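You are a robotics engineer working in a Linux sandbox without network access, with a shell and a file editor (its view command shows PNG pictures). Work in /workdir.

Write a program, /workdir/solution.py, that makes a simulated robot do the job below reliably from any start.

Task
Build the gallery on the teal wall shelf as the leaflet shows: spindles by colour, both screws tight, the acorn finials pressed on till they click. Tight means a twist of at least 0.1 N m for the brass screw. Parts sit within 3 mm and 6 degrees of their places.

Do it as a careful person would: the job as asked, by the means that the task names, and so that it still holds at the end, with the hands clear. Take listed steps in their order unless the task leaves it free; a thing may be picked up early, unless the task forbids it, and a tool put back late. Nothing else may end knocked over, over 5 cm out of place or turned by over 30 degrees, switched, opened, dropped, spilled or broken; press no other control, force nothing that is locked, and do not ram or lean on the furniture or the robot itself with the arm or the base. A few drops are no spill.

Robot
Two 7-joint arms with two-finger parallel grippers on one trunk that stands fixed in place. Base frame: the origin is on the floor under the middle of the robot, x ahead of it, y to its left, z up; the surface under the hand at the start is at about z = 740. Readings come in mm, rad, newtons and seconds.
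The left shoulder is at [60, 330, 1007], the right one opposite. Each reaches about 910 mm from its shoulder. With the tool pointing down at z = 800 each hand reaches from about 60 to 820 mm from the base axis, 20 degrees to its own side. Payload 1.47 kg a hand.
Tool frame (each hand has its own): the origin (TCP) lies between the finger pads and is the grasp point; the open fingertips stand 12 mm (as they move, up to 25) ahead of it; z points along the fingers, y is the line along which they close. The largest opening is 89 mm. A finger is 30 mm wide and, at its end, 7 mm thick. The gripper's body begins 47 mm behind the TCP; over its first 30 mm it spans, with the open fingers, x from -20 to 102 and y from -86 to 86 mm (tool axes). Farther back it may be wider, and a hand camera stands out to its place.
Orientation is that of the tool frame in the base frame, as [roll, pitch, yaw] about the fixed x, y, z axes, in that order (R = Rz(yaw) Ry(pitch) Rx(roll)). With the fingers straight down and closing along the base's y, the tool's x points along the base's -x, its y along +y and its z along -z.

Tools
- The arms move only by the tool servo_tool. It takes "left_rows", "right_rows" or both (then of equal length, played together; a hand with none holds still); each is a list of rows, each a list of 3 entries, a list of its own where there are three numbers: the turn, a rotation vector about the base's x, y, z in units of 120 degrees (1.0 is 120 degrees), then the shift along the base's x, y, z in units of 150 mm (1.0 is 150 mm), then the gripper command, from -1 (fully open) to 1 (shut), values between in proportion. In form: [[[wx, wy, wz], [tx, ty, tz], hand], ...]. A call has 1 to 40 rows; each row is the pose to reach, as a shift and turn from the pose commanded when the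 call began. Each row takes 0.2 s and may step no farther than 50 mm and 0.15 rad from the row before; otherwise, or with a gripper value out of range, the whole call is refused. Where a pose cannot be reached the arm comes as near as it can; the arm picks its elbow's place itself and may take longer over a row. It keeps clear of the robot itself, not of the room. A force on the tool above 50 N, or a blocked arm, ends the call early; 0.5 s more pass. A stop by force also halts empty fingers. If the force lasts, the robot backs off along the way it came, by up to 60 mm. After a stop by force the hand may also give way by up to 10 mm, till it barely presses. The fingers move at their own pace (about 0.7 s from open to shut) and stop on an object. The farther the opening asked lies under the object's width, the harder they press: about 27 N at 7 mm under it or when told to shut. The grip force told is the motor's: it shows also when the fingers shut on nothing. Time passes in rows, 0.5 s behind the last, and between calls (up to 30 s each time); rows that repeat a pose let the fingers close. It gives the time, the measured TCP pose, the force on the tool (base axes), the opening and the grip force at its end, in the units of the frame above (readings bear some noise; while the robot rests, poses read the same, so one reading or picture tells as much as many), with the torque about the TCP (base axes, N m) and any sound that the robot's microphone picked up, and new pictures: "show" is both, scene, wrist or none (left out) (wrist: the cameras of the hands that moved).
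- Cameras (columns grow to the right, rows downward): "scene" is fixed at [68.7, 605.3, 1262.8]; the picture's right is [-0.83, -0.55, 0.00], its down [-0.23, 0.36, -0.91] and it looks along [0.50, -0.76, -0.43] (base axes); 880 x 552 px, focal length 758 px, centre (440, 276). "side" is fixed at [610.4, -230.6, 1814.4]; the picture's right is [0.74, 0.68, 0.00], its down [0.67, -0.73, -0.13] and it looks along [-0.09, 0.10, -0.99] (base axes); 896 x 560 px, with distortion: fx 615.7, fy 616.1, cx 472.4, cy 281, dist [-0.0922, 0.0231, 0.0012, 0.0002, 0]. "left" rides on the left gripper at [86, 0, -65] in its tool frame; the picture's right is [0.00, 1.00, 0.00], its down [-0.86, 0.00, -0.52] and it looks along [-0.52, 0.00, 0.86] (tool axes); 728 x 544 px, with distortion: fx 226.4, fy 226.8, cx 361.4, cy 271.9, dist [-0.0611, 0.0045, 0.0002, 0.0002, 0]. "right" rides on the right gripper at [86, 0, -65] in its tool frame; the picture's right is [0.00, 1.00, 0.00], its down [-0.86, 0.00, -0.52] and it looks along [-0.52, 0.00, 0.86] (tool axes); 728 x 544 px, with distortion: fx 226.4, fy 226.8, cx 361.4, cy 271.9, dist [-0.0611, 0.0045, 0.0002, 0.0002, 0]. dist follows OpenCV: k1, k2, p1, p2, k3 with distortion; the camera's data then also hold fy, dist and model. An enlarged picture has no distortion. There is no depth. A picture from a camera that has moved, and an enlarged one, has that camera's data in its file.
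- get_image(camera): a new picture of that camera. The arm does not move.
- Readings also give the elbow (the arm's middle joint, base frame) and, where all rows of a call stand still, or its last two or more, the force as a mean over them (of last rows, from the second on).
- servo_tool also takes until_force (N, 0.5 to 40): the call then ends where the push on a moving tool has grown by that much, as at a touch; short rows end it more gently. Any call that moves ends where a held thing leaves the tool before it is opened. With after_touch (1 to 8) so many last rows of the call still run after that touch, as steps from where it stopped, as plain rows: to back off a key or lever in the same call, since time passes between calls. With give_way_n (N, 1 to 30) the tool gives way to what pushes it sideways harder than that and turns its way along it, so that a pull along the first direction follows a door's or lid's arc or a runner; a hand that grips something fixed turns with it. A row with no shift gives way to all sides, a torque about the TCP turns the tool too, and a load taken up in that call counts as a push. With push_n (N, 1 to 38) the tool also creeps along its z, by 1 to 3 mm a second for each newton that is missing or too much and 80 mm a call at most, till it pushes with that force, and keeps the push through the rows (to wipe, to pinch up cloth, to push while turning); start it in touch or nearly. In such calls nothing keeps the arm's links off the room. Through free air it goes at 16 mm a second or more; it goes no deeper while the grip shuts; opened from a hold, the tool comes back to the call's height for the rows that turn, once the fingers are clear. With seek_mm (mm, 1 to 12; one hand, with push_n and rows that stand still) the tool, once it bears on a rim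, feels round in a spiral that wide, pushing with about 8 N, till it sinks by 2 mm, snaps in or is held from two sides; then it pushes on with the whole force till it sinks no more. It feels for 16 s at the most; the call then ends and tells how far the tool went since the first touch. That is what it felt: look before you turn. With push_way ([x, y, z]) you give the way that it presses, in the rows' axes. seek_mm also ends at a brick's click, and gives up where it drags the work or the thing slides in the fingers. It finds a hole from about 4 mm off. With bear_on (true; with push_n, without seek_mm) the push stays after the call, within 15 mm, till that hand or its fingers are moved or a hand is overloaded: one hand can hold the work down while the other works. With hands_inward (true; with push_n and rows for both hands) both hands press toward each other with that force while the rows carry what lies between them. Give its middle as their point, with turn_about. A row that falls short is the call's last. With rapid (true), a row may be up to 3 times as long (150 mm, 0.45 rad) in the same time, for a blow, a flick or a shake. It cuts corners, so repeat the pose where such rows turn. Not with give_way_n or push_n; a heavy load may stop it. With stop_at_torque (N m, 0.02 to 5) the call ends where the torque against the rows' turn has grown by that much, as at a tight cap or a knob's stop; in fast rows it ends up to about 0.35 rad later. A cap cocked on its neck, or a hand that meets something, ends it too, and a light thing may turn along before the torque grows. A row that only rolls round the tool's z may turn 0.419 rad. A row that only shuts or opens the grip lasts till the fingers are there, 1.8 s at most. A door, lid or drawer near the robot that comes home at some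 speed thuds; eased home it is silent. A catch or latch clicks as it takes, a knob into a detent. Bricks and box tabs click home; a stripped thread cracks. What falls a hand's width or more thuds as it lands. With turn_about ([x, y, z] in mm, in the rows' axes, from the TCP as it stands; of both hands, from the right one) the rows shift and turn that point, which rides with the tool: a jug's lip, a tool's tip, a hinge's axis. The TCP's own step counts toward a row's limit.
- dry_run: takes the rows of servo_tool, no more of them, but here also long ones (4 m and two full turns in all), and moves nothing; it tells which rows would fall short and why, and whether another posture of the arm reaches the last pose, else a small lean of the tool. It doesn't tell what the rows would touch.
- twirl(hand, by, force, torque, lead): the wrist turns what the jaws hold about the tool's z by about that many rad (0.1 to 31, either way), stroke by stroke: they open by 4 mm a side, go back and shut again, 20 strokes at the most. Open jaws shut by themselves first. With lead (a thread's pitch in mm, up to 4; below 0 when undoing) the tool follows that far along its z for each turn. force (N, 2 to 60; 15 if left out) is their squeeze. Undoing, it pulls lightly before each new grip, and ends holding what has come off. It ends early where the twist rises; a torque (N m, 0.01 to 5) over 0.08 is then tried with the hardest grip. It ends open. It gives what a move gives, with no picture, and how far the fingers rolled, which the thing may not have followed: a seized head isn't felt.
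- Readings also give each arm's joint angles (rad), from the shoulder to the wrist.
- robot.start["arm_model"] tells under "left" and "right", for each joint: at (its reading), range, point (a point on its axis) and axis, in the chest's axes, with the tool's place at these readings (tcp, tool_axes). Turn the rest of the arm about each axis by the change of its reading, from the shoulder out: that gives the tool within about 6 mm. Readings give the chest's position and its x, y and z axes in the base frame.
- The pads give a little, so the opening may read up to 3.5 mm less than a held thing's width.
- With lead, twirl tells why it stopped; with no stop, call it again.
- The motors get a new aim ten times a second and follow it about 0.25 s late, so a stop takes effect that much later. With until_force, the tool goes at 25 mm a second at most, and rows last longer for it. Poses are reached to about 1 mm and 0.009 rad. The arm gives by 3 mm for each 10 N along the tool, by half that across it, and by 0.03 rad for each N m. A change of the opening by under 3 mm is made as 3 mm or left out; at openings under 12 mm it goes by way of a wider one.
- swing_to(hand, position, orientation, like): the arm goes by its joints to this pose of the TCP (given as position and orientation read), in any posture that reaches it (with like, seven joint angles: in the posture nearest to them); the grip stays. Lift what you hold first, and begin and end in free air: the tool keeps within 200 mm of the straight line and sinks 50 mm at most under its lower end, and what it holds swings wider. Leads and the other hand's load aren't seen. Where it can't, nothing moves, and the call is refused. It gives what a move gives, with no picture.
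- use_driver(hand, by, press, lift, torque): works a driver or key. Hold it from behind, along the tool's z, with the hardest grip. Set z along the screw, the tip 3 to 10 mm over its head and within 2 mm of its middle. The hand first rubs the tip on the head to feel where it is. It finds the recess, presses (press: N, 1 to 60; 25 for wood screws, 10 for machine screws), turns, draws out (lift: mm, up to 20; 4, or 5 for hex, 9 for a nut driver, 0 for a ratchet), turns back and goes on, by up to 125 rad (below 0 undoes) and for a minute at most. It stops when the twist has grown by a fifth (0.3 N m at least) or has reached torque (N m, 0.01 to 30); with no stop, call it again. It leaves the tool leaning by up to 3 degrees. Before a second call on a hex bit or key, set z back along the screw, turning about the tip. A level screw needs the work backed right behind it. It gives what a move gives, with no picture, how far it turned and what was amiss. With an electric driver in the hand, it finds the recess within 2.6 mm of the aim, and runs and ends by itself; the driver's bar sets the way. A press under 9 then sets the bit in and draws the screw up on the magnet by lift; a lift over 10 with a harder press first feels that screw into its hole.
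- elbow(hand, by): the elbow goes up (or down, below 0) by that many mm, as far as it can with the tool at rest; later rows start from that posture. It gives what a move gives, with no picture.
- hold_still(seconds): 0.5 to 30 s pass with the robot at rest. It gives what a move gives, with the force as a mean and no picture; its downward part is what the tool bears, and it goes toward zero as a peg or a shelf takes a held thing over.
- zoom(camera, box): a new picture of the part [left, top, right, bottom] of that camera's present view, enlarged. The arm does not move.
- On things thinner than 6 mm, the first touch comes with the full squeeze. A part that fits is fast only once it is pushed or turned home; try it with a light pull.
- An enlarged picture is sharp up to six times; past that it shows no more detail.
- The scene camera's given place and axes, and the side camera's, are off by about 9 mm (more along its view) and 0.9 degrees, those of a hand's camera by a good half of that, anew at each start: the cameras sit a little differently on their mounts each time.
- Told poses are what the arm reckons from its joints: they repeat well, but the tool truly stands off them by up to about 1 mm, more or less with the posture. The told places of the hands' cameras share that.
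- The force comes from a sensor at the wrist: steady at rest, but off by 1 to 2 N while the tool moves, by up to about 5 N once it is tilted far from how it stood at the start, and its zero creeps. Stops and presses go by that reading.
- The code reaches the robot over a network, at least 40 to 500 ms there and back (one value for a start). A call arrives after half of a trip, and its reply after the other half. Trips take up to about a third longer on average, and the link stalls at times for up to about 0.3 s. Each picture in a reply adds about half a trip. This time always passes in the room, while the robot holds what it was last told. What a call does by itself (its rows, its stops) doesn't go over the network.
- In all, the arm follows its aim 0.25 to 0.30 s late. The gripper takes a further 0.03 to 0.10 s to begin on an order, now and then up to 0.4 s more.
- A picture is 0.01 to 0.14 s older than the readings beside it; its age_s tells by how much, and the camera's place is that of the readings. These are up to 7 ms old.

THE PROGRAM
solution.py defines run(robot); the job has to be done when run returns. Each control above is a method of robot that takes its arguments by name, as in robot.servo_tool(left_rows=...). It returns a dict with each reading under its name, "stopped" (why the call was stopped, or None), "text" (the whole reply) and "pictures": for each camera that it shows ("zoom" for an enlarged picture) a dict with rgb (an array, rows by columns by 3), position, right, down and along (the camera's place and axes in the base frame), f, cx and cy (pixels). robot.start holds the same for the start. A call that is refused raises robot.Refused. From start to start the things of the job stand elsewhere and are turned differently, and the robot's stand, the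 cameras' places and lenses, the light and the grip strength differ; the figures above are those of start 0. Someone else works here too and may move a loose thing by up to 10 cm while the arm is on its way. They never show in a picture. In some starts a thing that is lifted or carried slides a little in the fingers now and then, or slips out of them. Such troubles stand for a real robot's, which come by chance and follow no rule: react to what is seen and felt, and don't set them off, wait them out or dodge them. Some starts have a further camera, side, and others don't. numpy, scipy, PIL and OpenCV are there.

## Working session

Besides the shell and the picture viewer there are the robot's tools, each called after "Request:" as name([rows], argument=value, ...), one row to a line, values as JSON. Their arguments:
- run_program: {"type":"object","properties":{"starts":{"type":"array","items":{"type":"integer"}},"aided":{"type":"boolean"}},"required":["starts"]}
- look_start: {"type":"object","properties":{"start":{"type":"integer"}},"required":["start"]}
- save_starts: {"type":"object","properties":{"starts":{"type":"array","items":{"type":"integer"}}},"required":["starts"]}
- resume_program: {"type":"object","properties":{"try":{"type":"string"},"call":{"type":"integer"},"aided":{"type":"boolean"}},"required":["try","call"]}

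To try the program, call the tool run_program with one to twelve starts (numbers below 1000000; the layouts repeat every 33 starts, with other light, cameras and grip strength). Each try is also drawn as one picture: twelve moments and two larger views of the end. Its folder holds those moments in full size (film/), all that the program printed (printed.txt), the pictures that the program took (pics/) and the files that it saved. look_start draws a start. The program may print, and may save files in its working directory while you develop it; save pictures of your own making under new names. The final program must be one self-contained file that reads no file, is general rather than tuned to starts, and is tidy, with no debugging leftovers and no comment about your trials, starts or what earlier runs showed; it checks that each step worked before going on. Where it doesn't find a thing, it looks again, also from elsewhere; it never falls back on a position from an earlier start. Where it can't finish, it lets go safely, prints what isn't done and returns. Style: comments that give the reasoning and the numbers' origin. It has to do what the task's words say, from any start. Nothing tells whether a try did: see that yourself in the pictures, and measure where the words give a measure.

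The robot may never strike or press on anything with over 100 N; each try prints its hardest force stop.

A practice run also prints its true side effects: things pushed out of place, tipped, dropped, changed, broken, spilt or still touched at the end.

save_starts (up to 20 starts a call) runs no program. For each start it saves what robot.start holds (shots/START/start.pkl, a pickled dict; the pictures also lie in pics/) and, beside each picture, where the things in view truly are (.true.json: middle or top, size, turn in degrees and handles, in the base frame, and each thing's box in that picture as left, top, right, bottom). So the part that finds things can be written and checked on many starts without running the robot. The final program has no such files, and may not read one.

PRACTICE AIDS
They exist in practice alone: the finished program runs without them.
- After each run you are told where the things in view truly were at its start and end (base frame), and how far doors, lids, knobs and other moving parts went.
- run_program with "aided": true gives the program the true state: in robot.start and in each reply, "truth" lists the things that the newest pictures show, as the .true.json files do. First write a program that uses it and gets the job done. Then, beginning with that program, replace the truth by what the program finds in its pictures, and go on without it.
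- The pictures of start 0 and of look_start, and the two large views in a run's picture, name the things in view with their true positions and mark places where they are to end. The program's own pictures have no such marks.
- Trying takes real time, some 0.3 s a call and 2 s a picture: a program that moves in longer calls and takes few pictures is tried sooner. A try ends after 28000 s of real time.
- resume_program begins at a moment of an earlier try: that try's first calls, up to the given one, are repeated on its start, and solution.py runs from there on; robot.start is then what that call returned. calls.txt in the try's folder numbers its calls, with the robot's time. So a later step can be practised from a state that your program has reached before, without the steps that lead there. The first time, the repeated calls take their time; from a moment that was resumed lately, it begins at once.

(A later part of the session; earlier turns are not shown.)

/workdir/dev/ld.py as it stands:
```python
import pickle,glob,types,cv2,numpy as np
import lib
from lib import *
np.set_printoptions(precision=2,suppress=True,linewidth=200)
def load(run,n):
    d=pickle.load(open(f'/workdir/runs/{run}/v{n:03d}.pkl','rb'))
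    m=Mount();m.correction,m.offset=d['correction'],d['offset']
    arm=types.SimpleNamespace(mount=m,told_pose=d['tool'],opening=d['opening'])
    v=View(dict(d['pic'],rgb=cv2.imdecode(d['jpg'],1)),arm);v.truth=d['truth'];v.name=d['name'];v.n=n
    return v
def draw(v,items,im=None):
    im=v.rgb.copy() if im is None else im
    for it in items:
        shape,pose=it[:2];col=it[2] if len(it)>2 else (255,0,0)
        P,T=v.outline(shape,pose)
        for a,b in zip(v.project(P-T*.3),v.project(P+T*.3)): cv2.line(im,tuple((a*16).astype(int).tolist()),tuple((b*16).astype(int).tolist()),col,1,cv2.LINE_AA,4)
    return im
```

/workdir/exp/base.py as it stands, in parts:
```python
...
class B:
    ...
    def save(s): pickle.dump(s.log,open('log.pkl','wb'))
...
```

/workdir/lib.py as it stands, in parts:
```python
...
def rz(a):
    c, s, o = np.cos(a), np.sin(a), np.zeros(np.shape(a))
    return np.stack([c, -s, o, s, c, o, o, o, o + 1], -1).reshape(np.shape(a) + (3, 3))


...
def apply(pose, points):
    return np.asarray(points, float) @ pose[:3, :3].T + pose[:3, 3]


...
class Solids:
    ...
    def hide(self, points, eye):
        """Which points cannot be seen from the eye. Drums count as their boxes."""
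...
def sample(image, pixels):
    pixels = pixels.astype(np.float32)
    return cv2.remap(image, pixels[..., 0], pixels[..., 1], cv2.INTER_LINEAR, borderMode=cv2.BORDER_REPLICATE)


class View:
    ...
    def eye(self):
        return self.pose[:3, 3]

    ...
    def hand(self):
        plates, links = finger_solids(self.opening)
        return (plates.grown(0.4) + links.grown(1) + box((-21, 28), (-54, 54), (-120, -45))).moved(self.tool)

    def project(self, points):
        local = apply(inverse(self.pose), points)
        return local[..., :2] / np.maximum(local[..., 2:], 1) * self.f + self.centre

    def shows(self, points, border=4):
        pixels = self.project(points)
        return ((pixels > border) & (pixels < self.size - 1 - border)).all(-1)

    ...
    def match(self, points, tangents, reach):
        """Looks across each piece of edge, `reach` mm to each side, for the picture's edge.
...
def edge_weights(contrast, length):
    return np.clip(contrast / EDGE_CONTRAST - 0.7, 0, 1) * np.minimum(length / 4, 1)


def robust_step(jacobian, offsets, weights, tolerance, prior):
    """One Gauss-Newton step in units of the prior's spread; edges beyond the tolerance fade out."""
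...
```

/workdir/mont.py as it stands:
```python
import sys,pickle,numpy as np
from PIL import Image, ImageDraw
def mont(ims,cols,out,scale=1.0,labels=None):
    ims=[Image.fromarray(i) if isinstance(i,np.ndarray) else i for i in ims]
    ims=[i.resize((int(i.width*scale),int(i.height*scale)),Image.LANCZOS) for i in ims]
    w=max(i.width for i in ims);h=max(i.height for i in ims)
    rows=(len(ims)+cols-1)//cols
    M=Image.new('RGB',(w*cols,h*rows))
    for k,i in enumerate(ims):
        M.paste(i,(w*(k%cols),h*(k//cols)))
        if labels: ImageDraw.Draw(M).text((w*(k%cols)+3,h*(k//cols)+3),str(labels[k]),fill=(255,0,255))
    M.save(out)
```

Request:
run_program(starts=[0,1,2,7,8,9,10,11,12,14,15,18], aided=true)

```text
start 0: the program ran to its end; ended at 78 s after 54 calls; force stops 0; side effects: none; picture: runs/009_start0/film.png
truly, at the start (base frame, mm): china ferrule middle [351.0, -122.0, 747.0], turned 119.0 degrees; blue spindle middle [465.0, 167.0, 796.0], turned -90.0 degrees; china ferrule middle [458.0, -439.0, 756.0], turned -36.0 degrees; orange spindle middle [535.0, 197.0, 796.0], turned -90.0 degrees; china ferrule middle [513.0, -405.0, 756.0], turned -167.0 degrees; yellow spindle middle [465.0, 222.0, 796.0], turned -90.0 degrees; china ferrule middle [380.0, -465.0, 756.0], turned 88.0 degrees; orange spindle middle [465.0, 112.0, 796.0], turned -90.0 degrees; china ferrule middle [360.0, -224.0, 752.0], turned -40.0 degrees; blue spindle middle [535.0, 142.0, 796.0], turned -90.0 degrees; oak gallery rail middle [440.0, -183.0, 757.0], turned 78.0 degrees; square post middle [539.0, 256.0, 791.0], turned -53.0 degrees; square post middle [688.0, 76.0, 791.0], turned 80.0 degrees; brass screw middle [609.0,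 -340.0, 753.0], turned -83.0 degrees; acorn finial middle [532.0, -553.0, 750.0], turned -176.0 degrees; brass screw middle [518.0, -449.0, 753.0], turned -68.0 degrees
truly, at the end (base frame, mm): china ferrule middle [351.0, -122.0, 747.0], turned 119.0 degrees; blue spindle middle [465.0, 167.0, 796.0], turned -90.0 degrees; china ferrule middle [458.0, -439.0, 756.0], turned -36.0 degrees; orange spindle middle [535.0, 197.0, 796.0], turned -90.0 degrees; china ferrule middle [513.0, -405.0, 756.0], turned -167.0 degrees; yellow spindle middle [465.0, 222.0, 796.0], turned -90.0 degrees; china ferrule middle [380.0, -465.0, 756.0], turned 88.0 degrees; orange spindle middle [465.0, 112.0, 796.0], turned -90.0 degrees; china ferrule middle [360.0, -224.0, 752.0], turned -40.0 degrees; blue spindle middle [535.0, 142.0, 796.0], turned -90.0 degrees; oak gallery rail middle [440.0, -183.0, 757.0], turned 78.0 degrees; square post middle [539.0, 256.0, 791.0], turned -53.0 degrees; square post middle [688.0, 76.0, 791.0], turned 80.0 degrees; brass screw middle [609.0, -340.0, 753.0], turned -83.0 degrees; acorn finial middle [532.0, -553.0, 750.0], turned -176.0 degrees; brass screw middle [518.0, -449.0, 753.0], turned -68.0 degrees

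start 1: the program ran to its end; ended at 88 s after 54 calls; force stops 0; side effects: none; picture: runs/009_start1/film.png
truly, at the start (base frame, mm): china ferrule middle [575.0, -248.0, 756.0], turned 139.0 degrees; blue spindle middle [615.0, 317.0, 796.0], turned -90.0 degrees; china ferrule middle [847.0, -62.0, 756.0], turned -176.0 degrees; orange spindle middle [685.0, 347.0, 796.0], turned -90.0 degrees; china ferrule middle [596.0, -304.0, 756.0], turned -143.0 degrees; yellow spindle middle [615.0, 372.0, 796.0], turned -90.0 degrees; china ferrule middle [539.0, -44.0, 756.0], turned 21.0 degrees; orange spindle middle [615.0, 262.0, 796.0], turned -90.0 degrees; china ferrule middle [711.0, -374.0, 756.0], turned 144.0 degrees; blue spindle middle [685.0, 292.0, 796.0], turned -90.0 degrees; oak gallery rail middle [595.0, 22.0, 757.0], turned -90.0 degrees; square post middle [633.0, 92.0, 791.0], turned -108.0 degrees; square post middle [728.0, 354.0, 791.0], turned 164.0 degrees; brass screw middle [647.0, -207.0, 753.0], turned 43.0 degrees; acorn finial middle [659.0, -360.0, 759.0], turned -113.0 degrees; brass screw middle [666.0, -250.0, 753.0], turned -61.0 degrees
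truly, at the end (base frame, mm): china ferrule middle [575.0, -248.0, 756.0], turned 139.0 degrees; blue spindle middle [615.0, 317.0, 796.0], turned -90.0 degrees; china ferrule middle [847.0, -62.0, 756.0], turned -176.0 degrees; orange spindle middle [685.0, 347.0, 796.0], turned -90.0 degrees; china ferrule middle [596.0, -304.0, 756.0], turned -143.0 degrees; yellow spindle middle [615.0, 372.0, 796.0], turned -90.0 degrees; china ferrule middle [539.0, -44.0, 756.0], turned 21.0 degrees; orange spindle middle [615.0, 262.0, 796.0], turned -90.0 degrees; china ferrule middle [711.0, -374.0, 756.0], turned 144.0 degrees; blue spindle middle [685.0, 292.0, 796.0], turned -90.0 degrees; oak gallery rail middle [595.0, 22.0, 757.0], turned -90.0 degrees; square post middle [633.0, 92.0, 791.0], turned -108.0 degrees; square post middle [728.0, 354.0, 791.0], turned 164.0 degrees; brass screw middle [647.0, -207.0, 753.0], turned 43.0 degrees; acorn finial middle [659.0, -360.0, 759.0], turned -113.0 degrees; brass screw middle [666.0, -250.0, 753.0], turned -61.0 degrees

start 2: the program ran to its end; ended at 109 s after 54 calls; force stops 0; side effects: none; picture: runs/009_start2/film.png
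truly, at the start (base frame, mm): china ferrule middle [628.0, -266.0, 756.0], turned -175.0 degrees; blue spindle middle [565.0, 317.0, 796.0], turned -90.0 degrees; china ferrule middle [454.0, -25.0, 750.0], turned 82.0 degrees; orange spindle middle [635.0, 347.0, 796.0], turned -90.0 degrees; china ferrule middle [644.0, -354.0, 756.0], turned -155.0 degrees; yellow spindle middle [565.0, 372.0, 796.0], turned -90.0 degrees; china ferrule middle [628.0, -201.0, 756.0], turned -155.0 degrees; orange spindle middle [565.0, 262.0, 796.0], turned -90.0 degrees; china ferrule middle [547.0, -408.0, 747.0], turned 6.0 degrees; blue spindle middle [635.0, 292.0, 796.0], turned -90.0 degrees; oak gallery rail middle [473.0, 168.0, 757.0], turned -91.0 degrees; square post middle [603.0, 110.0, 791.0], turned 5.0 degrees; square post middle [655.0, 255.0, 791.0], turned -173.0 degrees; brass screw middle [592.0, -109.0, 753.0], turned 69.0 degrees; acorn finial middle [586.0, -303.0, 759.0], turned -156.0 degrees; brass screw middle [631.0, -158.0, 753.0], turned 37.0 degrees
truly, at the end (base frame, mm): china ferrule middle [628.0, -266.0, 756.0], turned -175.0 degrees; blue spindle middle [565.0, 317.0, 796.0], turned -90.0 degrees; china ferrule middle [454.0, -25.0, 750.0], turned 82.0 degrees; orange spindle middle [635.0, 347.0, 796.0], turned -90.0 degrees; china ferrule middle [644.0, -354.0, 756.0], turned -155.0 degrees; yellow spindle middle [565.0, 372.0, 796.0], turned -90.0 degrees; china ferrule middle [628.0, -201.0, 756.0], turned -155.0 degrees; orange spindle middle [565.0, 262.0, 796.0], turned -90.0 degrees; china ferrule middle [547.0, -408.0, 747.0], turned 6.0 degrees; blue spindle middle [635.0, 292.0, 796.0], turned -90.0 degrees; oak gallery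 rail middle [473.0, 168.0, 757.0], turned -91.0 degrees; square post middle [603.0, 110.0, 791.0], turned 5.0 degrees; square post middle [655.0, 255.0, 791.0], turned -173.0 degrees; brass screw middle [592.0, -109.0, 753.0], turned 69.0 degrees; acorn finial middle [586.0, -303.0, 759.0], turned -156.0 degrees; brass screw middle [631.0, -158.0, 753.0], turned 37.0 degrees

start 7: the program ran to its end; ended at 80 s after 54 calls; force stops 0; side effects: none; picture: runs/009_start7/film.png
truly, at the start (base frame, mm): china ferrule middle [482.0, -503.0, 756.0], turned -170.0 degrees; blue spindle middle [565.0, 167.0, 796.0], turned -90.0 degrees; china ferrule middle [524.0, -302.0, 756.0], turned -138.0 degrees; orange spindle middle [635.0, 197.0, 796.0], turned -90.0 degrees; china ferrule middle [670.0, -563.0, 747.0], turned 108.0 degrees; yellow spindle middle [565.0, 222.0, 796.0], turned -90.0 degrees; china ferrule middle [795.0, -204.0, 756.0], turned -53.0 degrees; orange spindle middle [565.0, 112.0, 796.0], turned -90.0 degrees; china ferrule middle [500.0, -420.0, 756.0], turned 141.0 degrees; blue spindle middle [635.0, 142.0, 796.0], turned -90.0 degrees; oak gallery rail middle [561.0, -96.0, 757.0], turned -104.0 degrees; square post middle [500.0, 133.0, 791.0], turned 44.0 degrees; square post middle [718.0, 297.0, 782.0], turned 45.0 degrees; brass screw middle [728.0, -352.0, 753.0], turned -85.0 degrees; acorn finial middle [640.0, -479.0, 759.0], turned 170.0 degrees; brass screw middle [722.0, -424.0, 753.0], turned -37.0 degrees
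truly, at the end (base frame, mm): china ferrule middle [482.0, -503.0, 756.0], turned -170.0 degrees; blue spindle middle [565.0, 167.0, 796.0], turned -90.0 degrees; china ferrule middle [524.0, -302.0, 756.0], turned -138.0 degrees; orange spindle middle [635.0, 197.0, 796.0], turned -90.0 degrees; china ferrule middle [670.0, -563.0, 747.0], turned 108.0 degrees; yellow spindle middle [565.0, 222.0, 796.0], turned -90.0 degrees; china ferrule middle [795.0, -204.0, 756.0], turned -53.0 degrees; orange spindle middle [565.0, 112.0, 796.0], turned -90.0 degrees; china ferrule middle [500.0, -420.0, 756.0], turned 141.0 degrees; blue spindle middle [635.0, 142.0, 796.0], turned -90.0 degrees; oak gallery rail middle [561.0, -96.0, 757.0], turned -104.0 degrees; square post middle [500.0, 133.0, 791.0], turned 44.0 degrees; square post middle [718.0, 297.0, 782.0], turned 45.0 degrees; brass screw middle [728.0, -352.0, 753.0], turned -85.0 degrees; acorn finial middle [640.0, -479.0, 759.0], turned 170.0 degrees; brass screw middle [722.0, -424.0, 753.0], turned -37.0 degrees

start 8: the program ran to its end; ended at 99 s after 54 calls; force stops 0; side effects: none; picture: runs/009_start8/film.png
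truly, at the start (base frame, mm): china ferrule middle [422.0, -111.0, 756.0], turned -103.0 degrees; blue spindle middle [515.0, 317.0, 796.0], turned -90.0 degrees; china ferrule middle [640.0, -324.0, 756.0], turned 173.0 degrees; orange spindle middle [585.0, 347.0, 796.0], turned -90.0 degrees; china ferrule middle [406.0, -227.0, 750.0], turned -87.0 degrees; yellow spindle middle [515.0, 372.0, 796.0], turned -90.0 degrees; china ferrule middle [538.0, -115.0, 756.0], turned -134.0 degrees; orange spindle middle [515.0, 262.0, 796.0], turned -90.0 degrees; china ferrule middle [507.0, -257.0, 756.0], turned -15.0 degrees; blue spindle middle [585.0, 292.0, 796.0], turned -90.0 degrees; oak gallery rail middle [502.0, 74.0, 757.0], turned -96.0 degrees; square post middle [486.0, 453.0, 782.0], turned 71.0 degrees; square post middle [683.0, 397.0, 791.0], turned 84.0 degrees; brass screw middle [567.0, -154.0, 753.0], turned 99.0 degrees; acorn finial middle [562.0, -368.0, 759.0], turned 4.0 degrees; brass screw middle [653.0, -267.0, 753.0], turned -76.0 degrees
truly, at the end (base frame, mm): china ferrule middle [422.0, -111.0, 756.0], turned -103.0 degrees; blue spindle middle [515.0, 317.0, 796.0], turned -90.0 degrees; china ferrule middle [640.0, -324.0, 756.0], turned 173.0 degrees; orange spindle middle [585.0, 347.0, 796.0], turned -90.0 degrees; china ferrule middle [406.0, -227.0, 750.0], turned -87.0 degrees; yellow spindle middle [515.0, 372.0, 796.0], turned -90.0 degrees; china ferrule middle [538.0, -115.0, 756.0], turned -134.0 degrees; orange spindle middle [515.0, 262.0, 796.0], turned -90.0 degrees; china ferrule middle [507.0, -257.0, 756.0], turned -15.0 degrees; blue spindle middle [585.0, 292.0, 796.0], turned -90.0 degrees; oak gallery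 rail middle [502.0, 74.0, 757.0], turned -96.0 degrees; square post middle [486.0, 453.0, 782.0], turned 71.0 degrees; square post middle [683.0, 397.0, 791.0], turned 84.0 degrees; brass screw middle [567.0, -154.0, 753.0], turned 99.0 degrees; acorn finial middle [562.0, -368.0, 759.0], turned 4.0 degrees; brass screw middle [653.0, -267.0, 753.0], turned -76.0 degrees

start 9: the program ran to its end; ended at 84 s after 53 calls; force stops 0; side effects: none; picture: runs/009_start9/film.png
truly, at the start (base frame, mm): china ferrule middle [444.0, -336.0, 752.0], turned 37.0 degrees; blue spindle middle [515.0, 367.0, 796.0], turned -90.0 degrees; china ferrule middle [534.0, -298.0, 756.0], turned -140.0 degrees; orange spindle middle [585.0, 397.0, 796.0], turned -90.0 degrees; china ferrule middle [673.0, -191.0, 756.0], turned 130.0 degrees; yellow spindle middle [515.0, 422.0, 796.0], turned -90.0 degrees; china ferrule middle [556.0, 63.0, 756.0], turned 77.0 degrees; orange spindle middle [515.0, 312.0, 796.0], turned -90.0 degrees; china ferrule middle [514.0, -15.0, 756.0], turned 134.0 degrees; blue spindle middle [585.0, 342.0, 796.0], turned -90.0 degrees; oak gallery rail middle [473.0, 86.0, 757.0], turned -90.0 degrees; square post middle [553.0, 459.0, 791.0], turned 13.0 degrees; square post middle [632.0, 288.0, 791.0], turned -136.0 degrees; brass screw middle [764.0, -161.0, 744.0], turned -157.0 degrees; acorn finial middle [605.0, -263.0, 763.0], turned -90.0 degrees; brass screw middle [620.0, -198.0, 762.0], turned -90.0 degrees
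truly, at the end (base frame, mm): china ferrule middle [444.0, -336.0, 752.0], turned 37.0 degrees; blue spindle middle [515.0, 367.0, 796.0], turned -90.0 degrees; china ferrule middle [534.0, -298.0, 756.0], turned -140.0 degrees; orange spindle middle [585.0, 397.0, 796.0], turned -90.0 degrees; china ferrule middle [673.0, -191.0, 756.0], turned 130.0 degrees; yellow spindle middle [515.0, 422.0, 796.0], turned -90.0 degrees; china ferrule middle [556.0, 63.0, 756.0], turned 77.0 degrees; orange spindle middle [515.0, 312.0, 796.0], turned -90.0 degrees; china ferrule middle [514.0, -15.0, 756.0], turned 134.0 degrees; blue spindle middle [585.0, 342.0, 796.0], turned -90.0 degrees; oak gallery rail middle [473.0, 86.0, 757.0], turned -90.0 degrees; square post middle [553.0, 459.0, 791.0], turned 13.0 degrees; square post middle [632.0, 288.0, 791.0], turned -136.0 degrees; brass screw middle [764.0, -161.0, 744.0], turned -157.0 degrees; acorn finial middle [605.0, -263.0, 763.0], turned -90.0 degrees; brass screw middle [620.0, -198.0, 762.0], turned -90.0 degrees

start 10: the program ran to its end; ended at 82 s after 54 calls; force stops 0; side effects: none; picture: runs/009_start10/film.png
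truly, at the start (base frame, mm): china ferrule middle [479.0, -416.0, 756.0], turned -128.0 degrees; blue spindle middle [565.0, 217.0, 796.0], turned -90.0 degrees; china ferrule middle [586.0, -74.0, 756.0], turned 48.0 degrees; orange spindle middle [635.0, 247.0, 796.0], turned -90.0 degrees; china ferrule middle [568.0, -512.0, 747.0], turned 141.0 degrees; yellow spindle middle [565.0, 272.0, 796.0], turned -90.0 degrees; china ferrule middle [643.0, -508.0, 747.0], turned 128.0 degrees; orange spindle middle [565.0, 162.0, 796.0], turned -90.0 degrees; china ferrule middle [498.0, -485.0, 752.0], turned 123.0 degrees; blue spindle middle [635.0, 192.0, 796.0], turned -90.0 degrees; oak gallery rail middle [545.0, -78.0, 757.0], turned -90.0 degrees; square post middle [675.0, 353.0, 782.0], turned -33.0 degrees; square post middle [633.0, 139.0, 791.0], turned -121.0 degrees; brass screw middle [592.0, -250.0, 753.0], turned 168.0 degrees; acorn finial middle [660.0, -384.0, 759.0], turned -131.0 degrees; brass screw middle [608.0, -293.0, 753.0], turned -31.0 degrees
truly, at the end (base frame, mm): china ferrule middle [479.0, -416.0, 756.0], turned -128.0 degrees; blue spindle middle [565.0, 217.0, 796.0], turned -90.0 degrees; china ferrule middle [586.0, -74.0, 756.0], turned 48.0 degrees; orange spindle middle [635.0, 247.0, 796.0], turned -90.0 degrees; china ferrule middle [568.0, -512.0, 747.0], turned 141.0 degrees; yellow spindle middle [565.0, 272.0, 796.0], turned -90.0 degrees; china ferrule middle [643.0, -508.0, 747.0], turned 128.0 degrees; orange spindle middle [565.0, 162.0, 796.0], turned -90.0 degrees; china ferrule middle [498.0, -485.0, 752.0], turned 123.0 degrees; blue spindle middle [635.0, 192.0, 796.0], turned -90.0 degrees; oak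 gallery rail middle [545.0, -78.0, 757.0], turned -90.0 degrees; square post middle [675.0, 353.0, 782.0], turned -33.0 degrees; square post middle [633.0, 139.0, 791.0], turned -121.0 degrees; brass screw middle [592.0, -250.0, 753.0], turned 168.0 degrees; acorn finial middle [660.0, -384.0, 759.0], turned -131.0 degrees; brass screw middle [608.0, -293.0, 753.0], turned -31.0 degrees

start 11: the program ran to its end; ended at 94 s after 54 calls; force stops 0; side effects: none; picture: runs/009_start11/film.png
truly, at the start (base frame, mm): china ferrule middle [766.0, -223.0, 747.0], turned 54.0 degrees; blue spindle middle [515.0, 167.0, 796.0], turned -90.0 degrees; china ferrule middle [582.0, -377.0, 756.0], turned -108.0 degrees; orange spindle middle [585.0, 197.0, 796.0], turned -90.0 degrees; china ferrule middle [536.0, -488.0, 756.0], turned -152.0 degrees; yellow spindle middle [515.0, 222.0, 796.0], turned -90.0 degrees; china ferrule middle [401.0, -376.0, 747.0], turned -19.0 degrees; orange spindle middle [515.0, 112.0, 796.0], turned -90.0 degrees; china ferrule middle [410.0, -436.0, 750.0], turned -97.0 degrees; blue spindle middle [585.0, 142.0, 796.0], turned -90.0 degrees; oak gallery rail middle [477.0, -167.0, 757.0], turned 116.0 degrees; square post middle [530.0, 267.0, 791.0], turned 174.0 degrees; square post middle [761.0, 70.0, 782.0], turned -15.0 degrees; brass screw middle [568.0, -341.0, 753.0], turned -95.0 degrees; acorn finial middle [531.0, -398.0, 759.0], turned -147.0 degrees; brass screw middle [664.0, -383.0, 753.0], turned -33.0 degrees
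truly, at the end (base frame, mm): china ferrule middle [766.0, -223.0, 747.0], turned 54.0 degrees; blue spindle middle [515.0, 167.0, 796.0], turned -90.0 degrees; china ferrule middle [582.0, -377.0, 756.0], turned -108.0 degrees; orange spindle middle [585.0, 197.0, 796.0], turned -90.0 degrees; china ferrule middle [536.0, -488.0, 756.0], turned -152.0 degrees; yellow spindle middle [515.0, 222.0, 796.0], turned -90.0 degrees; china ferrule middle [401.0, -376.0, 747.0], turned -19.0 degrees; orange spindle middle [515.0, 112.0, 796.0], turned -90.0 degrees; china ferrule middle [410.0, -436.0, 750.0], turned -97.0 degrees; blue spindle middle [585.0, 142.0, 796.0], turned -90.0 degrees; oak gallery rail middle [477.0, -167.0, 757.0], turned 116.0 degrees; square post middle [530.0, 267.0, 791.0], turned 174.0 degrees; square post middle [761.0, 70.0, 782.0], turned -15.0 degrees; brass screw middle [568.0, -341.0, 753.0], turned -95.0 degrees; acorn finial middle [531.0, -398.0, 759.0], turned -147.0 degrees; brass screw middle [664.0, -383.0, 753.0], turned -33.0 degrees

start 12: the program ran to its end; ended at 94 s after 54 calls; force stops 0; side effects: none; picture: runs/009_start12/film.png
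truly, at the start (base frame, mm): china ferrule middle [814.0, -60.0, 747.0], turned -118.0 degrees; blue spindle middle [565.0, 267.0, 796.0], turned -90.0 degrees; china ferrule middle [482.0, -324.0, 756.0], turned 167.0 degrees; orange spindle middle [635.0, 297.0, 796.0], turned -90.0 degrees; china ferrule middle [711.0, -246.0, 756.0], turned -148.0 degrees; yellow spindle middle [565.0, 322.0, 796.0], turned -90.0 degrees; china ferrule middle [637.0, -459.0, 747.0], turned 167.0 degrees; orange spindle middle [565.0, 212.0, 796.0], turned -90.0 degrees; china ferrule middle [470.0, -435.0, 752.0], turned 49.0 degrees; blue spindle middle [635.0, 242.0, 796.0], turned -90.0 degrees; oak gallery rail middle [547.0, -62.0, 757.0], turned -65.0 degrees; square post middle [495.0, 333.0, 791.0], turned -60.0 degrees; square post middle [773.0, 291.0, 791.0], turned 41.0 degrees; brass screw middle [616.0, -247.0, 753.0], turned 86.0 degrees; acorn finial middle [639.0, -359.0, 759.0], turned -177.0 degrees; brass screw middle [670.0, -298.0, 762.0], turned -90.0 degrees
truly, at the end (base frame, mm): china ferrule middle [814.0, -60.0, 747.0], turned -118.0 degrees; blue spindle middle [565.0, 267.0, 796.0], turned -90.0 degrees; china ferrule middle [482.0, -324.0, 756.0], turned 167.0 degrees; orange spindle middle [635.0, 297.0, 796.0], turned -90.0 degrees; china ferrule middle [711.0, -246.0, 756.0], turned -148.0 degrees; yellow spindle middle [565.0, 322.0, 796.0], turned -90.0 degrees; china ferrule middle [637.0, -459.0, 747.0], turned 167.0 degrees; orange spindle middle [565.0, 212.0, 796.0], turned -90.0 degrees; china ferrule middle [470.0, -435.0, 752.0], turned 49.0 degrees; blue spindle middle [635.0, 242.0, 796.0], turned -90.0 degrees; oak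 gallery rail middle [547.0, -62.0, 757.0], turned -65.0 degrees; square post middle [495.0, 333.0, 791.0], turned -60.0 degrees; square post middle [773.0, 291.0, 791.0], turned 41.0 degrees; brass screw middle [616.0, -247.0, 753.0], turned 86.0 degrees; acorn finial middle [639.0, -359.0, 759.0], turned -177.0 degrees; brass screw middle [670.0, -298.0, 762.0], turned -90.0 degrees

start 14: the program ran to its end; ended at 90 s after 55 calls; force stops 0; side effects: none; picture: runs/009_start14/film.png
truly, at the start (base frame, mm): china ferrule middle [434.0, -418.0, 756.0], turned 138.0 degrees; blue spindle middle [515.0, 217.0, 796.0], turned -90.0 degrees; china ferrule middle [514.0, -389.0, 756.0], turned -10.0 degrees; orange spindle middle [585.0, 247.0, 796.0], turned -90.0 degrees; china ferrule middle [430.0, -150.0, 756.0], turned -123.0 degrees; yellow spindle middle [515.0, 272.0, 796.0], turned -90.0 degrees; china ferrule middle [462.0, -516.0, 747.0], turned 132.0 degrees; orange spindle middle [515.0, 162.0, 796.0], turned -90.0 degrees; china ferrule middle [421.0, -281.0, 756.0], turned 65.0 degrees; blue spindle middle [585.0, 192.0, 796.0], turned -90.0 degrees; oak gallery rail middle [491.0, -37.0, 757.0], turned 95.0 degrees; square post middle [619.0, 310.0, 791.0], turned 140.0 degrees; square post middle [765.0, -125.0, 782.0], turned 156.0 degrees; brass screw middle [546.0, -313.0, 753.0], turned -118.0 degrees; acorn finial middle [543.0, -449.0, 759.0], turned -173.0 degrees; brass screw middle [651.0, -385.0, 753.0], turned 18.0 degrees
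truly, at the end (base frame, mm): china ferrule middle [434.0, -418.0, 756.0], turned 138.0 degrees; blue spindle middle [515.0, 217.0, 796.0], turned -90.0 degrees; china ferrule middle [514.0, -389.0, 756.0], turned -10.0 degrees; orange spindle middle [585.0, 247.0, 796.0], turned -90.0 degrees; china ferrule middle [430.0, -150.0, 756.0], turned -123.0 degrees; yellow spindle middle [515.0, 272.0, 796.0], turned -90.0 degrees; china ferrule middle [462.0, -516.0, 747.0], turned 132.0 degrees; orange spindle middle [515.0, 162.0, 796.0], turned -90.0 degrees; china ferrule middle [421.0, -281.0, 756.0], turned 65.0 degrees; blue spindle middle [585.0, 192.0, 796.0], turned -90.0 degrees; oak gallery rail middle [491.0, -37.0, 757.0], turned 95.0 degrees; square post middle [619.0, 310.0, 791.0], turned 140.0 degrees; square post middle [765.0, -125.0, 782.0], turned 156.0 degrees; brass screw middle [546.0, -313.0, 753.0], turned -118.0 degrees; acorn finial middle [543.0, -449.0, 759.0], turned -173.0 degrees; brass screw middle [651.0, -385.0, 753.0], turned 18.0 degrees

start 15: the program ran to its end; ended at 87 s after 54 calls; force stops 0; side effects: none; picture: runs/009_start15/film.png
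truly, at the start (base frame, mm): china ferrule middle [429.0, -250.0, 756.0], turned -169.0 degrees; blue spindle middle [515.0, 267.0, 796.0], turned -90.0 degrees; china ferrule middle [640.0, -456.0, 747.0], turned 51.0 degrees; orange spindle middle [585.0, 297.0, 796.0], turned -90.0 degrees; china ferrule middle [580.0, -462.0, 747.0], turned 9.0 degrees; yellow spindle middle [515.0, 322.0, 796.0], turned -90.0 degrees; china ferrule middle [566.0, -218.0, 756.0], turned 93.0 degrees; orange spindle middle [515.0, 212.0, 796.0], turned -90.0 degrees; china ferrule middle [474.0, -319.0, 756.0], turned -81.0 degrees; blue spindle middle [585.0, 242.0, 796.0], turned -90.0 degrees; oak gallery rail middle [489.0, 16.0, 757.0], turned -103.0 degrees; square post middle [802.0, 214.0, 751.0], turned -142.0 degrees; square post middle [721.0, 265.0, 791.0], turned -62.0 degrees; brass screw middle [541.0, -286.0, 753.0], turned -116.0 degrees; acorn finial middle [587.0, -406.0, 759.0], turned 88.0 degrees; brass screw middle [656.0, -304.0, 753.0], turned 19.0 degrees
truly, at the end (base frame, mm): china ferrule middle [429.0, -250.0, 756.0], turned -169.0 degrees; blue spindle middle [515.0, 267.0, 796.0], turned -90.0 degrees; china ferrule middle [640.0, -456.0, 747.0], turned 51.0 degrees; orange spindle middle [585.0, 297.0, 796.0], turned -90.0 degrees; china ferrule middle [580.0, -462.0, 747.0], turned 9.0 degrees; yellow spindle middle [515.0, 322.0, 796.0], turned -90.0 degrees; china ferrule middle [566.0, -218.0, 756.0], turned 93.0 degrees; orange spindle middle [515.0, 212.0, 796.0], turned -90.0 degrees; china ferrule middle [474.0, -319.0, 756.0], turned -81.0 degrees; blue spindle middle [585.0, 242.0, 796.0], turned -90.0 degrees; oak gallery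 rail middle [489.0, 16.0, 757.0], turned -103.0 degrees; square post middle [802.0, 214.0, 751.0], turned -142.0 degrees; square post middle [721.0, 265.0, 791.0], turned -62.0 degrees; brass screw middle [541.0, -286.0, 753.0], turned -116.0 degrees; acorn finial middle [587.0, -406.0, 759.0], turned 88.0 degrees; brass screw middle [656.0, -304.0, 753.0], turned 19.0 degrees

start 18: the program ran to its end; ended at 87 s after 55 calls; force stops 0; side effects: none; picture: runs/009_start18/film.png
truly, at the start (base frame, mm): china ferrule middle [629.0, -344.0, 756.0], turned 151.0 degrees; blue spindle middle [615.0, 167.0, 796.0], turned -90.0 degrees; china ferrule middle [535.0, -205.0, 756.0], turned 89.0 degrees; orange spindle middle [685.0, 197.0, 796.0], turned -90.0 degrees; china ferrule middle [529.0, -152.0, 756.0], turned 101.0 degrees; yellow spindle middle [615.0, 222.0, 796.0], turned -90.0 degrees; china ferrule middle [655.0, -480.0, 756.0], turned 26.0 degrees; orange spindle middle [615.0, 112.0, 796.0], turned -90.0 degrees; china ferrule middle [638.0, -407.0, 756.0], turned -93.0 degrees; blue spindle middle [685.0, 142.0, 796.0], turned -90.0 degrees; oak gallery rail middle [618.0, -145.0, 757.0], turned 88.0 degrees; square post middle [580.0, 170.0, 791.0], turned -5.0 degrees; square post middle [790.0, 68.0, 791.0], turned -155.0 degrees; brass screw middle [755.0, -374.0, 753.0], turned -109.0 degrees; acorn finial middle [696.0, -565.0, 750.0], turned 111.0 degrees; brass screw middle [755.0, -417.0, 753.0], turned 8.0 degrees
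truly, at the end (base frame, mm): china ferrule middle [629.0, -344.0, 756.0], turned 151.0 degrees; blue spindle middle [615.0, 167.0, 796.0], turned -90.0 degrees; china ferrule middle [535.0, -205.0, 756.0], turned 89.0 degrees; orange spindle middle [685.0, 197.0, 796.0], turned -90.0 degrees; china ferrule middle [529.0, -152.0, 756.0], turned 101.0 degrees; yellow spindle middle [615.0, 222.0, 796.0], turned -90.0 degrees; china ferrule middle [655.0, -480.0, 756.0], turned 26.0 degrees; orange spindle middle [615.0, 112.0, 796.0], turned -90.0 degrees; china ferrule middle [638.0, -407.0, 756.0], turned -93.0 degrees; blue spindle middle [685.0, 142.0, 796.0], turned -90.0 degrees; oak gallery rail middle [618.0, -145.0, 757.0], turned 88.0 degrees; square post middle [580.0, 170.0, 791.0], turned -5.0 degrees; square post middle [790.0, 68.0, 791.0], turned -155.0 degrees; brass screw middle [756.0, -374.0, 753.0], turned -47.0 degrees; acorn finial middle [696.0, -565.0, 750.0], turned 111.0 degrees; brass screw middle [755.0, -418.0, 753.0], turned -54.0 degrees
```

```bash
cd /workdir; for d in runs/009_*; do echo $d $(grep CAL $d/log.txt | cut -c14-); done; cat > dev/t_m.py <<'E'
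import sys
sys.path.insert(0,'/workdir/dev')
from ld import *
from mont import mont
run=sys.argv[1];ns=[int(x) for x in sys.argv[2].split(',')];cols=int(sys.argv[3]) if len(sys.argv)>3 else 2;sc=float(sys.argv[4]) if len(sys.argv)>4 else 1
mont([load(run,n).rgb for n in ns],cols,'/workdir/pics/m.png',sc,ns)
E
python3 dev/t_m.py 009_start0 19,18,8,9,20,17,7,10 4 0.68
```

```text
runs/009_start0 CAL right [ 555.98 -129.07 769.06] 0.0064 [-4.14 0.01 -3.4 ] [-1.54 -7.1 -8.89] CAL left [ 557.85 -127.45 769.34] -0.0030 [-2.7 -2.95 5.82] [-15.37 -0.79 -5.56]
runs/009_start1 CAL right [707.41 24.02 769.7 ] 0.0029 [ 4.5 -3.07 4.81] [4.48 3.35 4.27] CAL left [708.28 21.32 769.42] -0.0028 [0.51 0.91 1.91] [1.18 3.9 5.62]
runs/009_start10 CAL right [658.32 -79.7 770.56] -0.0007 [-8.48 2.28 0.93] [-7.11 10.08 -8.01] CAL left [657.95 -77.35 769.19] 0.0003 [2.31 2.6 4.27] [13.37 -7.09 6.35]
runs/009_start11 CAL right [ 608.87 -129.71 768.97] 0.0020 [-0.41 -0.76 7.15] [2.13 7.16 0.77] CAL left [ 606.27 -128.53 768.74] -0.0016 [-5.74 -1.34 -4.51] [ 3.9 -0.72 4.44]
runs/009_start12 CAL right [658.88 -29.19 769.36] 0.0006 [-0.71 -0.07 -4.7 ] [ -0.53 -13.87 -1.2 ] CAL left [658.08 -26.02 768.28] 0.0030 [-2.46 2.2 0.93] [2.33 4.14 1.94]
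runs/009_start14 CAL right [609.96 -78.07 769.36] 0.0001 [ 0.39 -1.23 7.47] [7.67 5.6 1.8 ] CAL left [607.28 -78.18 769.73] -0.0012 [ 1.04 1.62 -9.47] [-2. 0.29 -1.85]
runs/009_start15 CAL right [606.54 -26.36 768.65] -0.0022 [1.34 4.22 7.44] [ 4.24 -1.14 -8.46] CAL left [608.04 -27.67 769.17] -0.0011 [ 1.14 -1.08 -0.51] [-3.98 7.94 -6.1 ]
runs/009_start18 CAL right [ 705.96 -128.79 768.99] 0.0050 [3.81 3.26 0.5 ] [ -5.73 -2.73 -12.58] CAL left [ 707.59 -127.66 769.27] -0.0006 [-0.44 -1.89 -1.02] [-8.51 -0.22 -2.4 ]
runs/009_start2 CAL right [658.36 24.22 769.24] 0.0006 [-0.97 -2.19 -1.25] [ 8.16 12.4 12.06] CAL left [658.17 21.41 769.76] 0.0008 [ 2.33 -1.99 -9.68] [ 1.26 -1.05 0.57]
runs/009_start7 CAL right [ 658.24 -126.4 769.48] 0.0006 [-1.13 -5.26 -2.45] [ 2.34 -6.09 9.16] CAL left [ 658.37 -128.34 769.2 ] -0.0014 [-2.61 1.06 -1.22] [ 4.93 -1.47 3.16]
runs/009_start8 CAL right [607.5 20.21 768.86] -0.0038 [-2.74 1.09 1.4 ] [ 0.33 -4.42 1.88] CAL left [607.21 21.86 769.55] -0.0004 [-0.14 3.84 -0.74] [-1.88 -0.91 1.68]
runs/009_start9 CAL right [608.11 70.5 769.93] -0.0007 [ 0.42 5.16 -7.29] [ 6.5 -0.17 -1.84] CAL left [607.35 71.85 769.01] -0.0012 [ 1.4 5.67 -0.41] [ 6.79 -3.56 -5.35]
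```

View /workdir/pics/m.png

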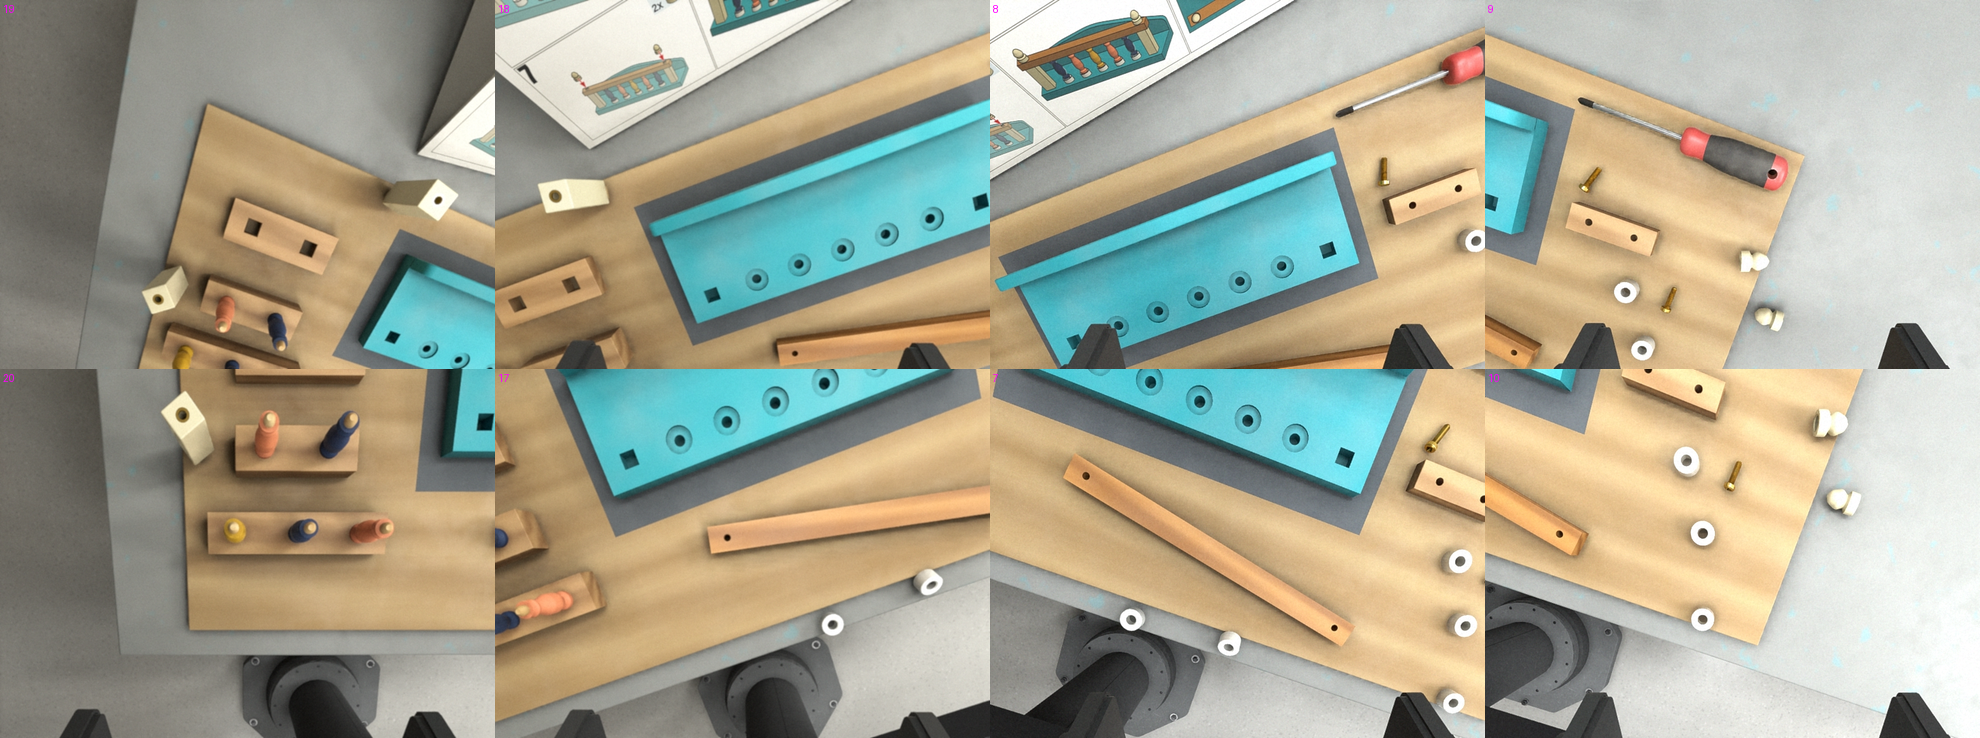

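```bash
cd /workdir && cat >> dev/ld.py <<'E'
def shelf_of(run): return pickle.load(open(f'/workdir/runs/{run}/shelf.pkl','rb'))
SV=[7,8,9,10,17,18,19,20]
def mosaic(views,shelf,z,xr=(-260,300),yr=(-540,540),step=0.6):
    X,Y=np.meshgrid(np.arange(xr[1],xr[0],-step),np.arange(yr[1],yr[0],-step),indexing='ij')
    G=apply(shelf,np.stack([X,Y,0*X+z],-1));best=np.full(X.shape,1e9);out=np.zeros(X.shape+(3,),np.uint8)
    for v in views:
        d=np.linalg.norm((G-v.eye)[...,:2],axis=-1);px=v.project(G);d[~v.shows(G)|(px[...,1]>470)]+=1e9
        m=d<best;out[m]=sample(v.rgb,px)[m];best=np.minimum(best,d)
    return out
def gridded(im,xr,yr,step,every=50):
    im=im.copy()
    for x in range(-1000,1000,every):
        r=int((xr[1]-x)/step)
        if 0<=r<im.shape[0]: im[r,::3]=(255,0,255);cv2.putText(im,str(x),(2,r-2),0,.4,(255,0,255))
        c=int((yr[1]-x)/step)
        if 0<=c<im.shape[1]: im[::3,c]=(255,0,255);cv2.putText(im,str(x),(c+2,12),0,.4,(255,0,255))
    return im
E
cat > dev/t1.py <<'E'
import sys
sys.path.insert(0,'/workdir/dev')
from ld import *
from PIL import Image
run='009_start8';vs=[load(run,n) for n in SV];S=shelf_of(run)
xr,yr=(-260,300),(-540,540)
Image.fromarray(gridded(mosaic(vs,S,-20),xr,yr,.6)).save('pics/m.png')
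E
python3 dev/t1.py
```

```text
(no output)
```

View /workdir/pics/m.png

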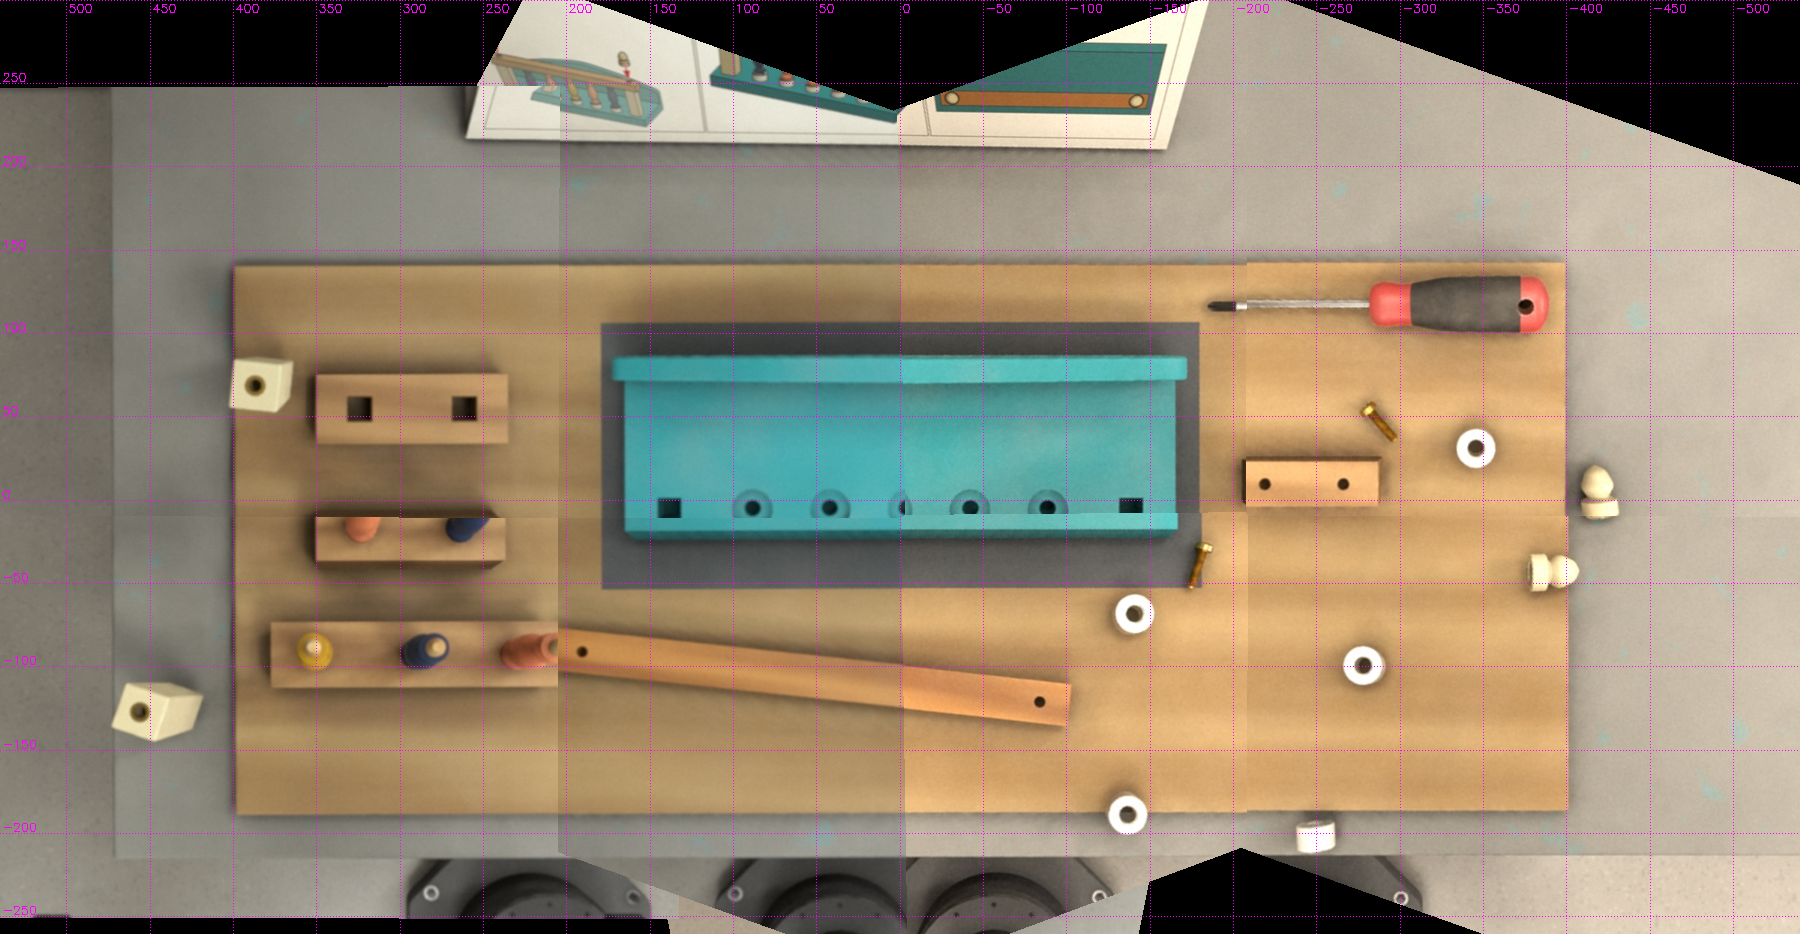

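```bash
cd /workdir && cat > dev/t2.py <<'E'
import sys
sys.path.insert(0,'/workdir/dev')
from ld import *
runs=['009_start%d'%i for i in(0,1,2,7,8,9,10,11,12,14,15,18)]
def measure(vs,S,make,p0,reach=(4,3,2,1.5,1,1)):
    p=np.array(p0,float)
    for r in reach:
        P0,T=make(p);rows=[]
        D=np.stack([(make(p+1e-3*e)[0]-P0)*1e3 for e in np.eye(len(p))],-1)
        P=apply(S,P0);T=T@S[:3,:3].T;D=np.einsum('ij,njk->nik',S[:3,:3],D)
        for v in vs:
            k=v.shows(P)&~v.hand.hide(P,v.eye)
            if k.sum()<8: continue
            sl,off,c,l=v.match(P[k],T[k],r)
            rows.append((np.einsum('ni,nik->nk',sl,D[k])*20,off,edge_weights(c,l),np.full(k.sum(),max(.8,.5*r*1.5))))
        p+=20*robust_step(*map(np.concatenate,zip(*rows)),np.zeros(len(p)))
    return p
def rect(x0,x1,y0,y1,z,n=30):
    C=np.array([[x0,y0,z],[x1,y0,z],[x1,y1,z],[x0,y1,z]]);s=(np.arange(n)[:,None]+.5)/n
    return np.vstack([C[i-1]+s*(C[i]-C[i-1]) for i in range(4)]),np.vstack([np.tile((C[i]-C[i-1])/n,(n,1)) for i in range(4)])
def circ(x,y,r,z,n=20):
    R=rz(np.arange(n)*2*np.pi/n);return np.array([x,y,z])+R[:,:,0]*r,R[:,:,1]*r*2*np.pi/n
cat=lambda *a:tuple(np.vstack(x) for x in zip(*a))
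M={'board':(lambda p:rect(*p,100),[-188,142,-400,400,-20]),
 'postrack':(lambda p:cat(rect(*p[:5]),rect(p[5]-p[8],p[5]+p[8],p[6]-p[8],p[6]+p[8],p[4],8),rect(p[5]-p[8],p[5]+p[8],p[7]-p[8],p[7]+p[8],p[4],8)),[38,78,240,350,0,58,265,325,7]),
 'block':(lambda p:cat(rect(*p[:5]),circ(p[5],p[6],p[8],p[4]),circ(p[5],p[7],p[8],p[4])),[0,26,-288,-212,-2,13,-225,-270,3.3]),
 'rack3':(lambda p:rect(*p),[-110,-74,215,375,5]),
 'rack2':(lambda p:rect(*p),[-40,-4,245,350,5])}
data=[([load(r,n) for n in SV+[0,5,6,15,16]],shelf_of(r)) for r in runs[:6]]
for name,(mk,p0) in M.items():
    R=np.array([measure([v for v in vs if (v.name=='left')==(name in('postrack','rack3','rack2')) or name=='board'][:4 if name!='board' else 8],S,mk,p0) for vs,S in data])
    print(name,np.median(R,0),'sd',R.std(0))
E
python3 dev/t2.py
```

```text
board [-193.34  145.92 -403.9   404.01  -46.75] sd [ 3.91  2.98  3.47  3.24 18.49]
postrack [ 37.32  77.16 239.72 349.97  -5.08  57.17 264.74 324.91   7.04] sd [1.04 0.91 0.38 0.36 0.55 0.94 0.31 0.38 0.09]
block [  -0.59   25.24 -290.24 -209.39   -4.63   12.31 -224.98 -269.82    3.16] sd [0.63 0.66 0.42 1.86 0.71 1.08 0.51 0.59 0.11]
rack3 [-110.7   -74.62  214.79  375.01    6.25] sd [0.98 0.89 0.31 0.23 0.37]
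rack2 [-40.6   -4.86 244.67 349.85   6.29] sd [0.96 0.88 0.38 0.32 0.41]
```

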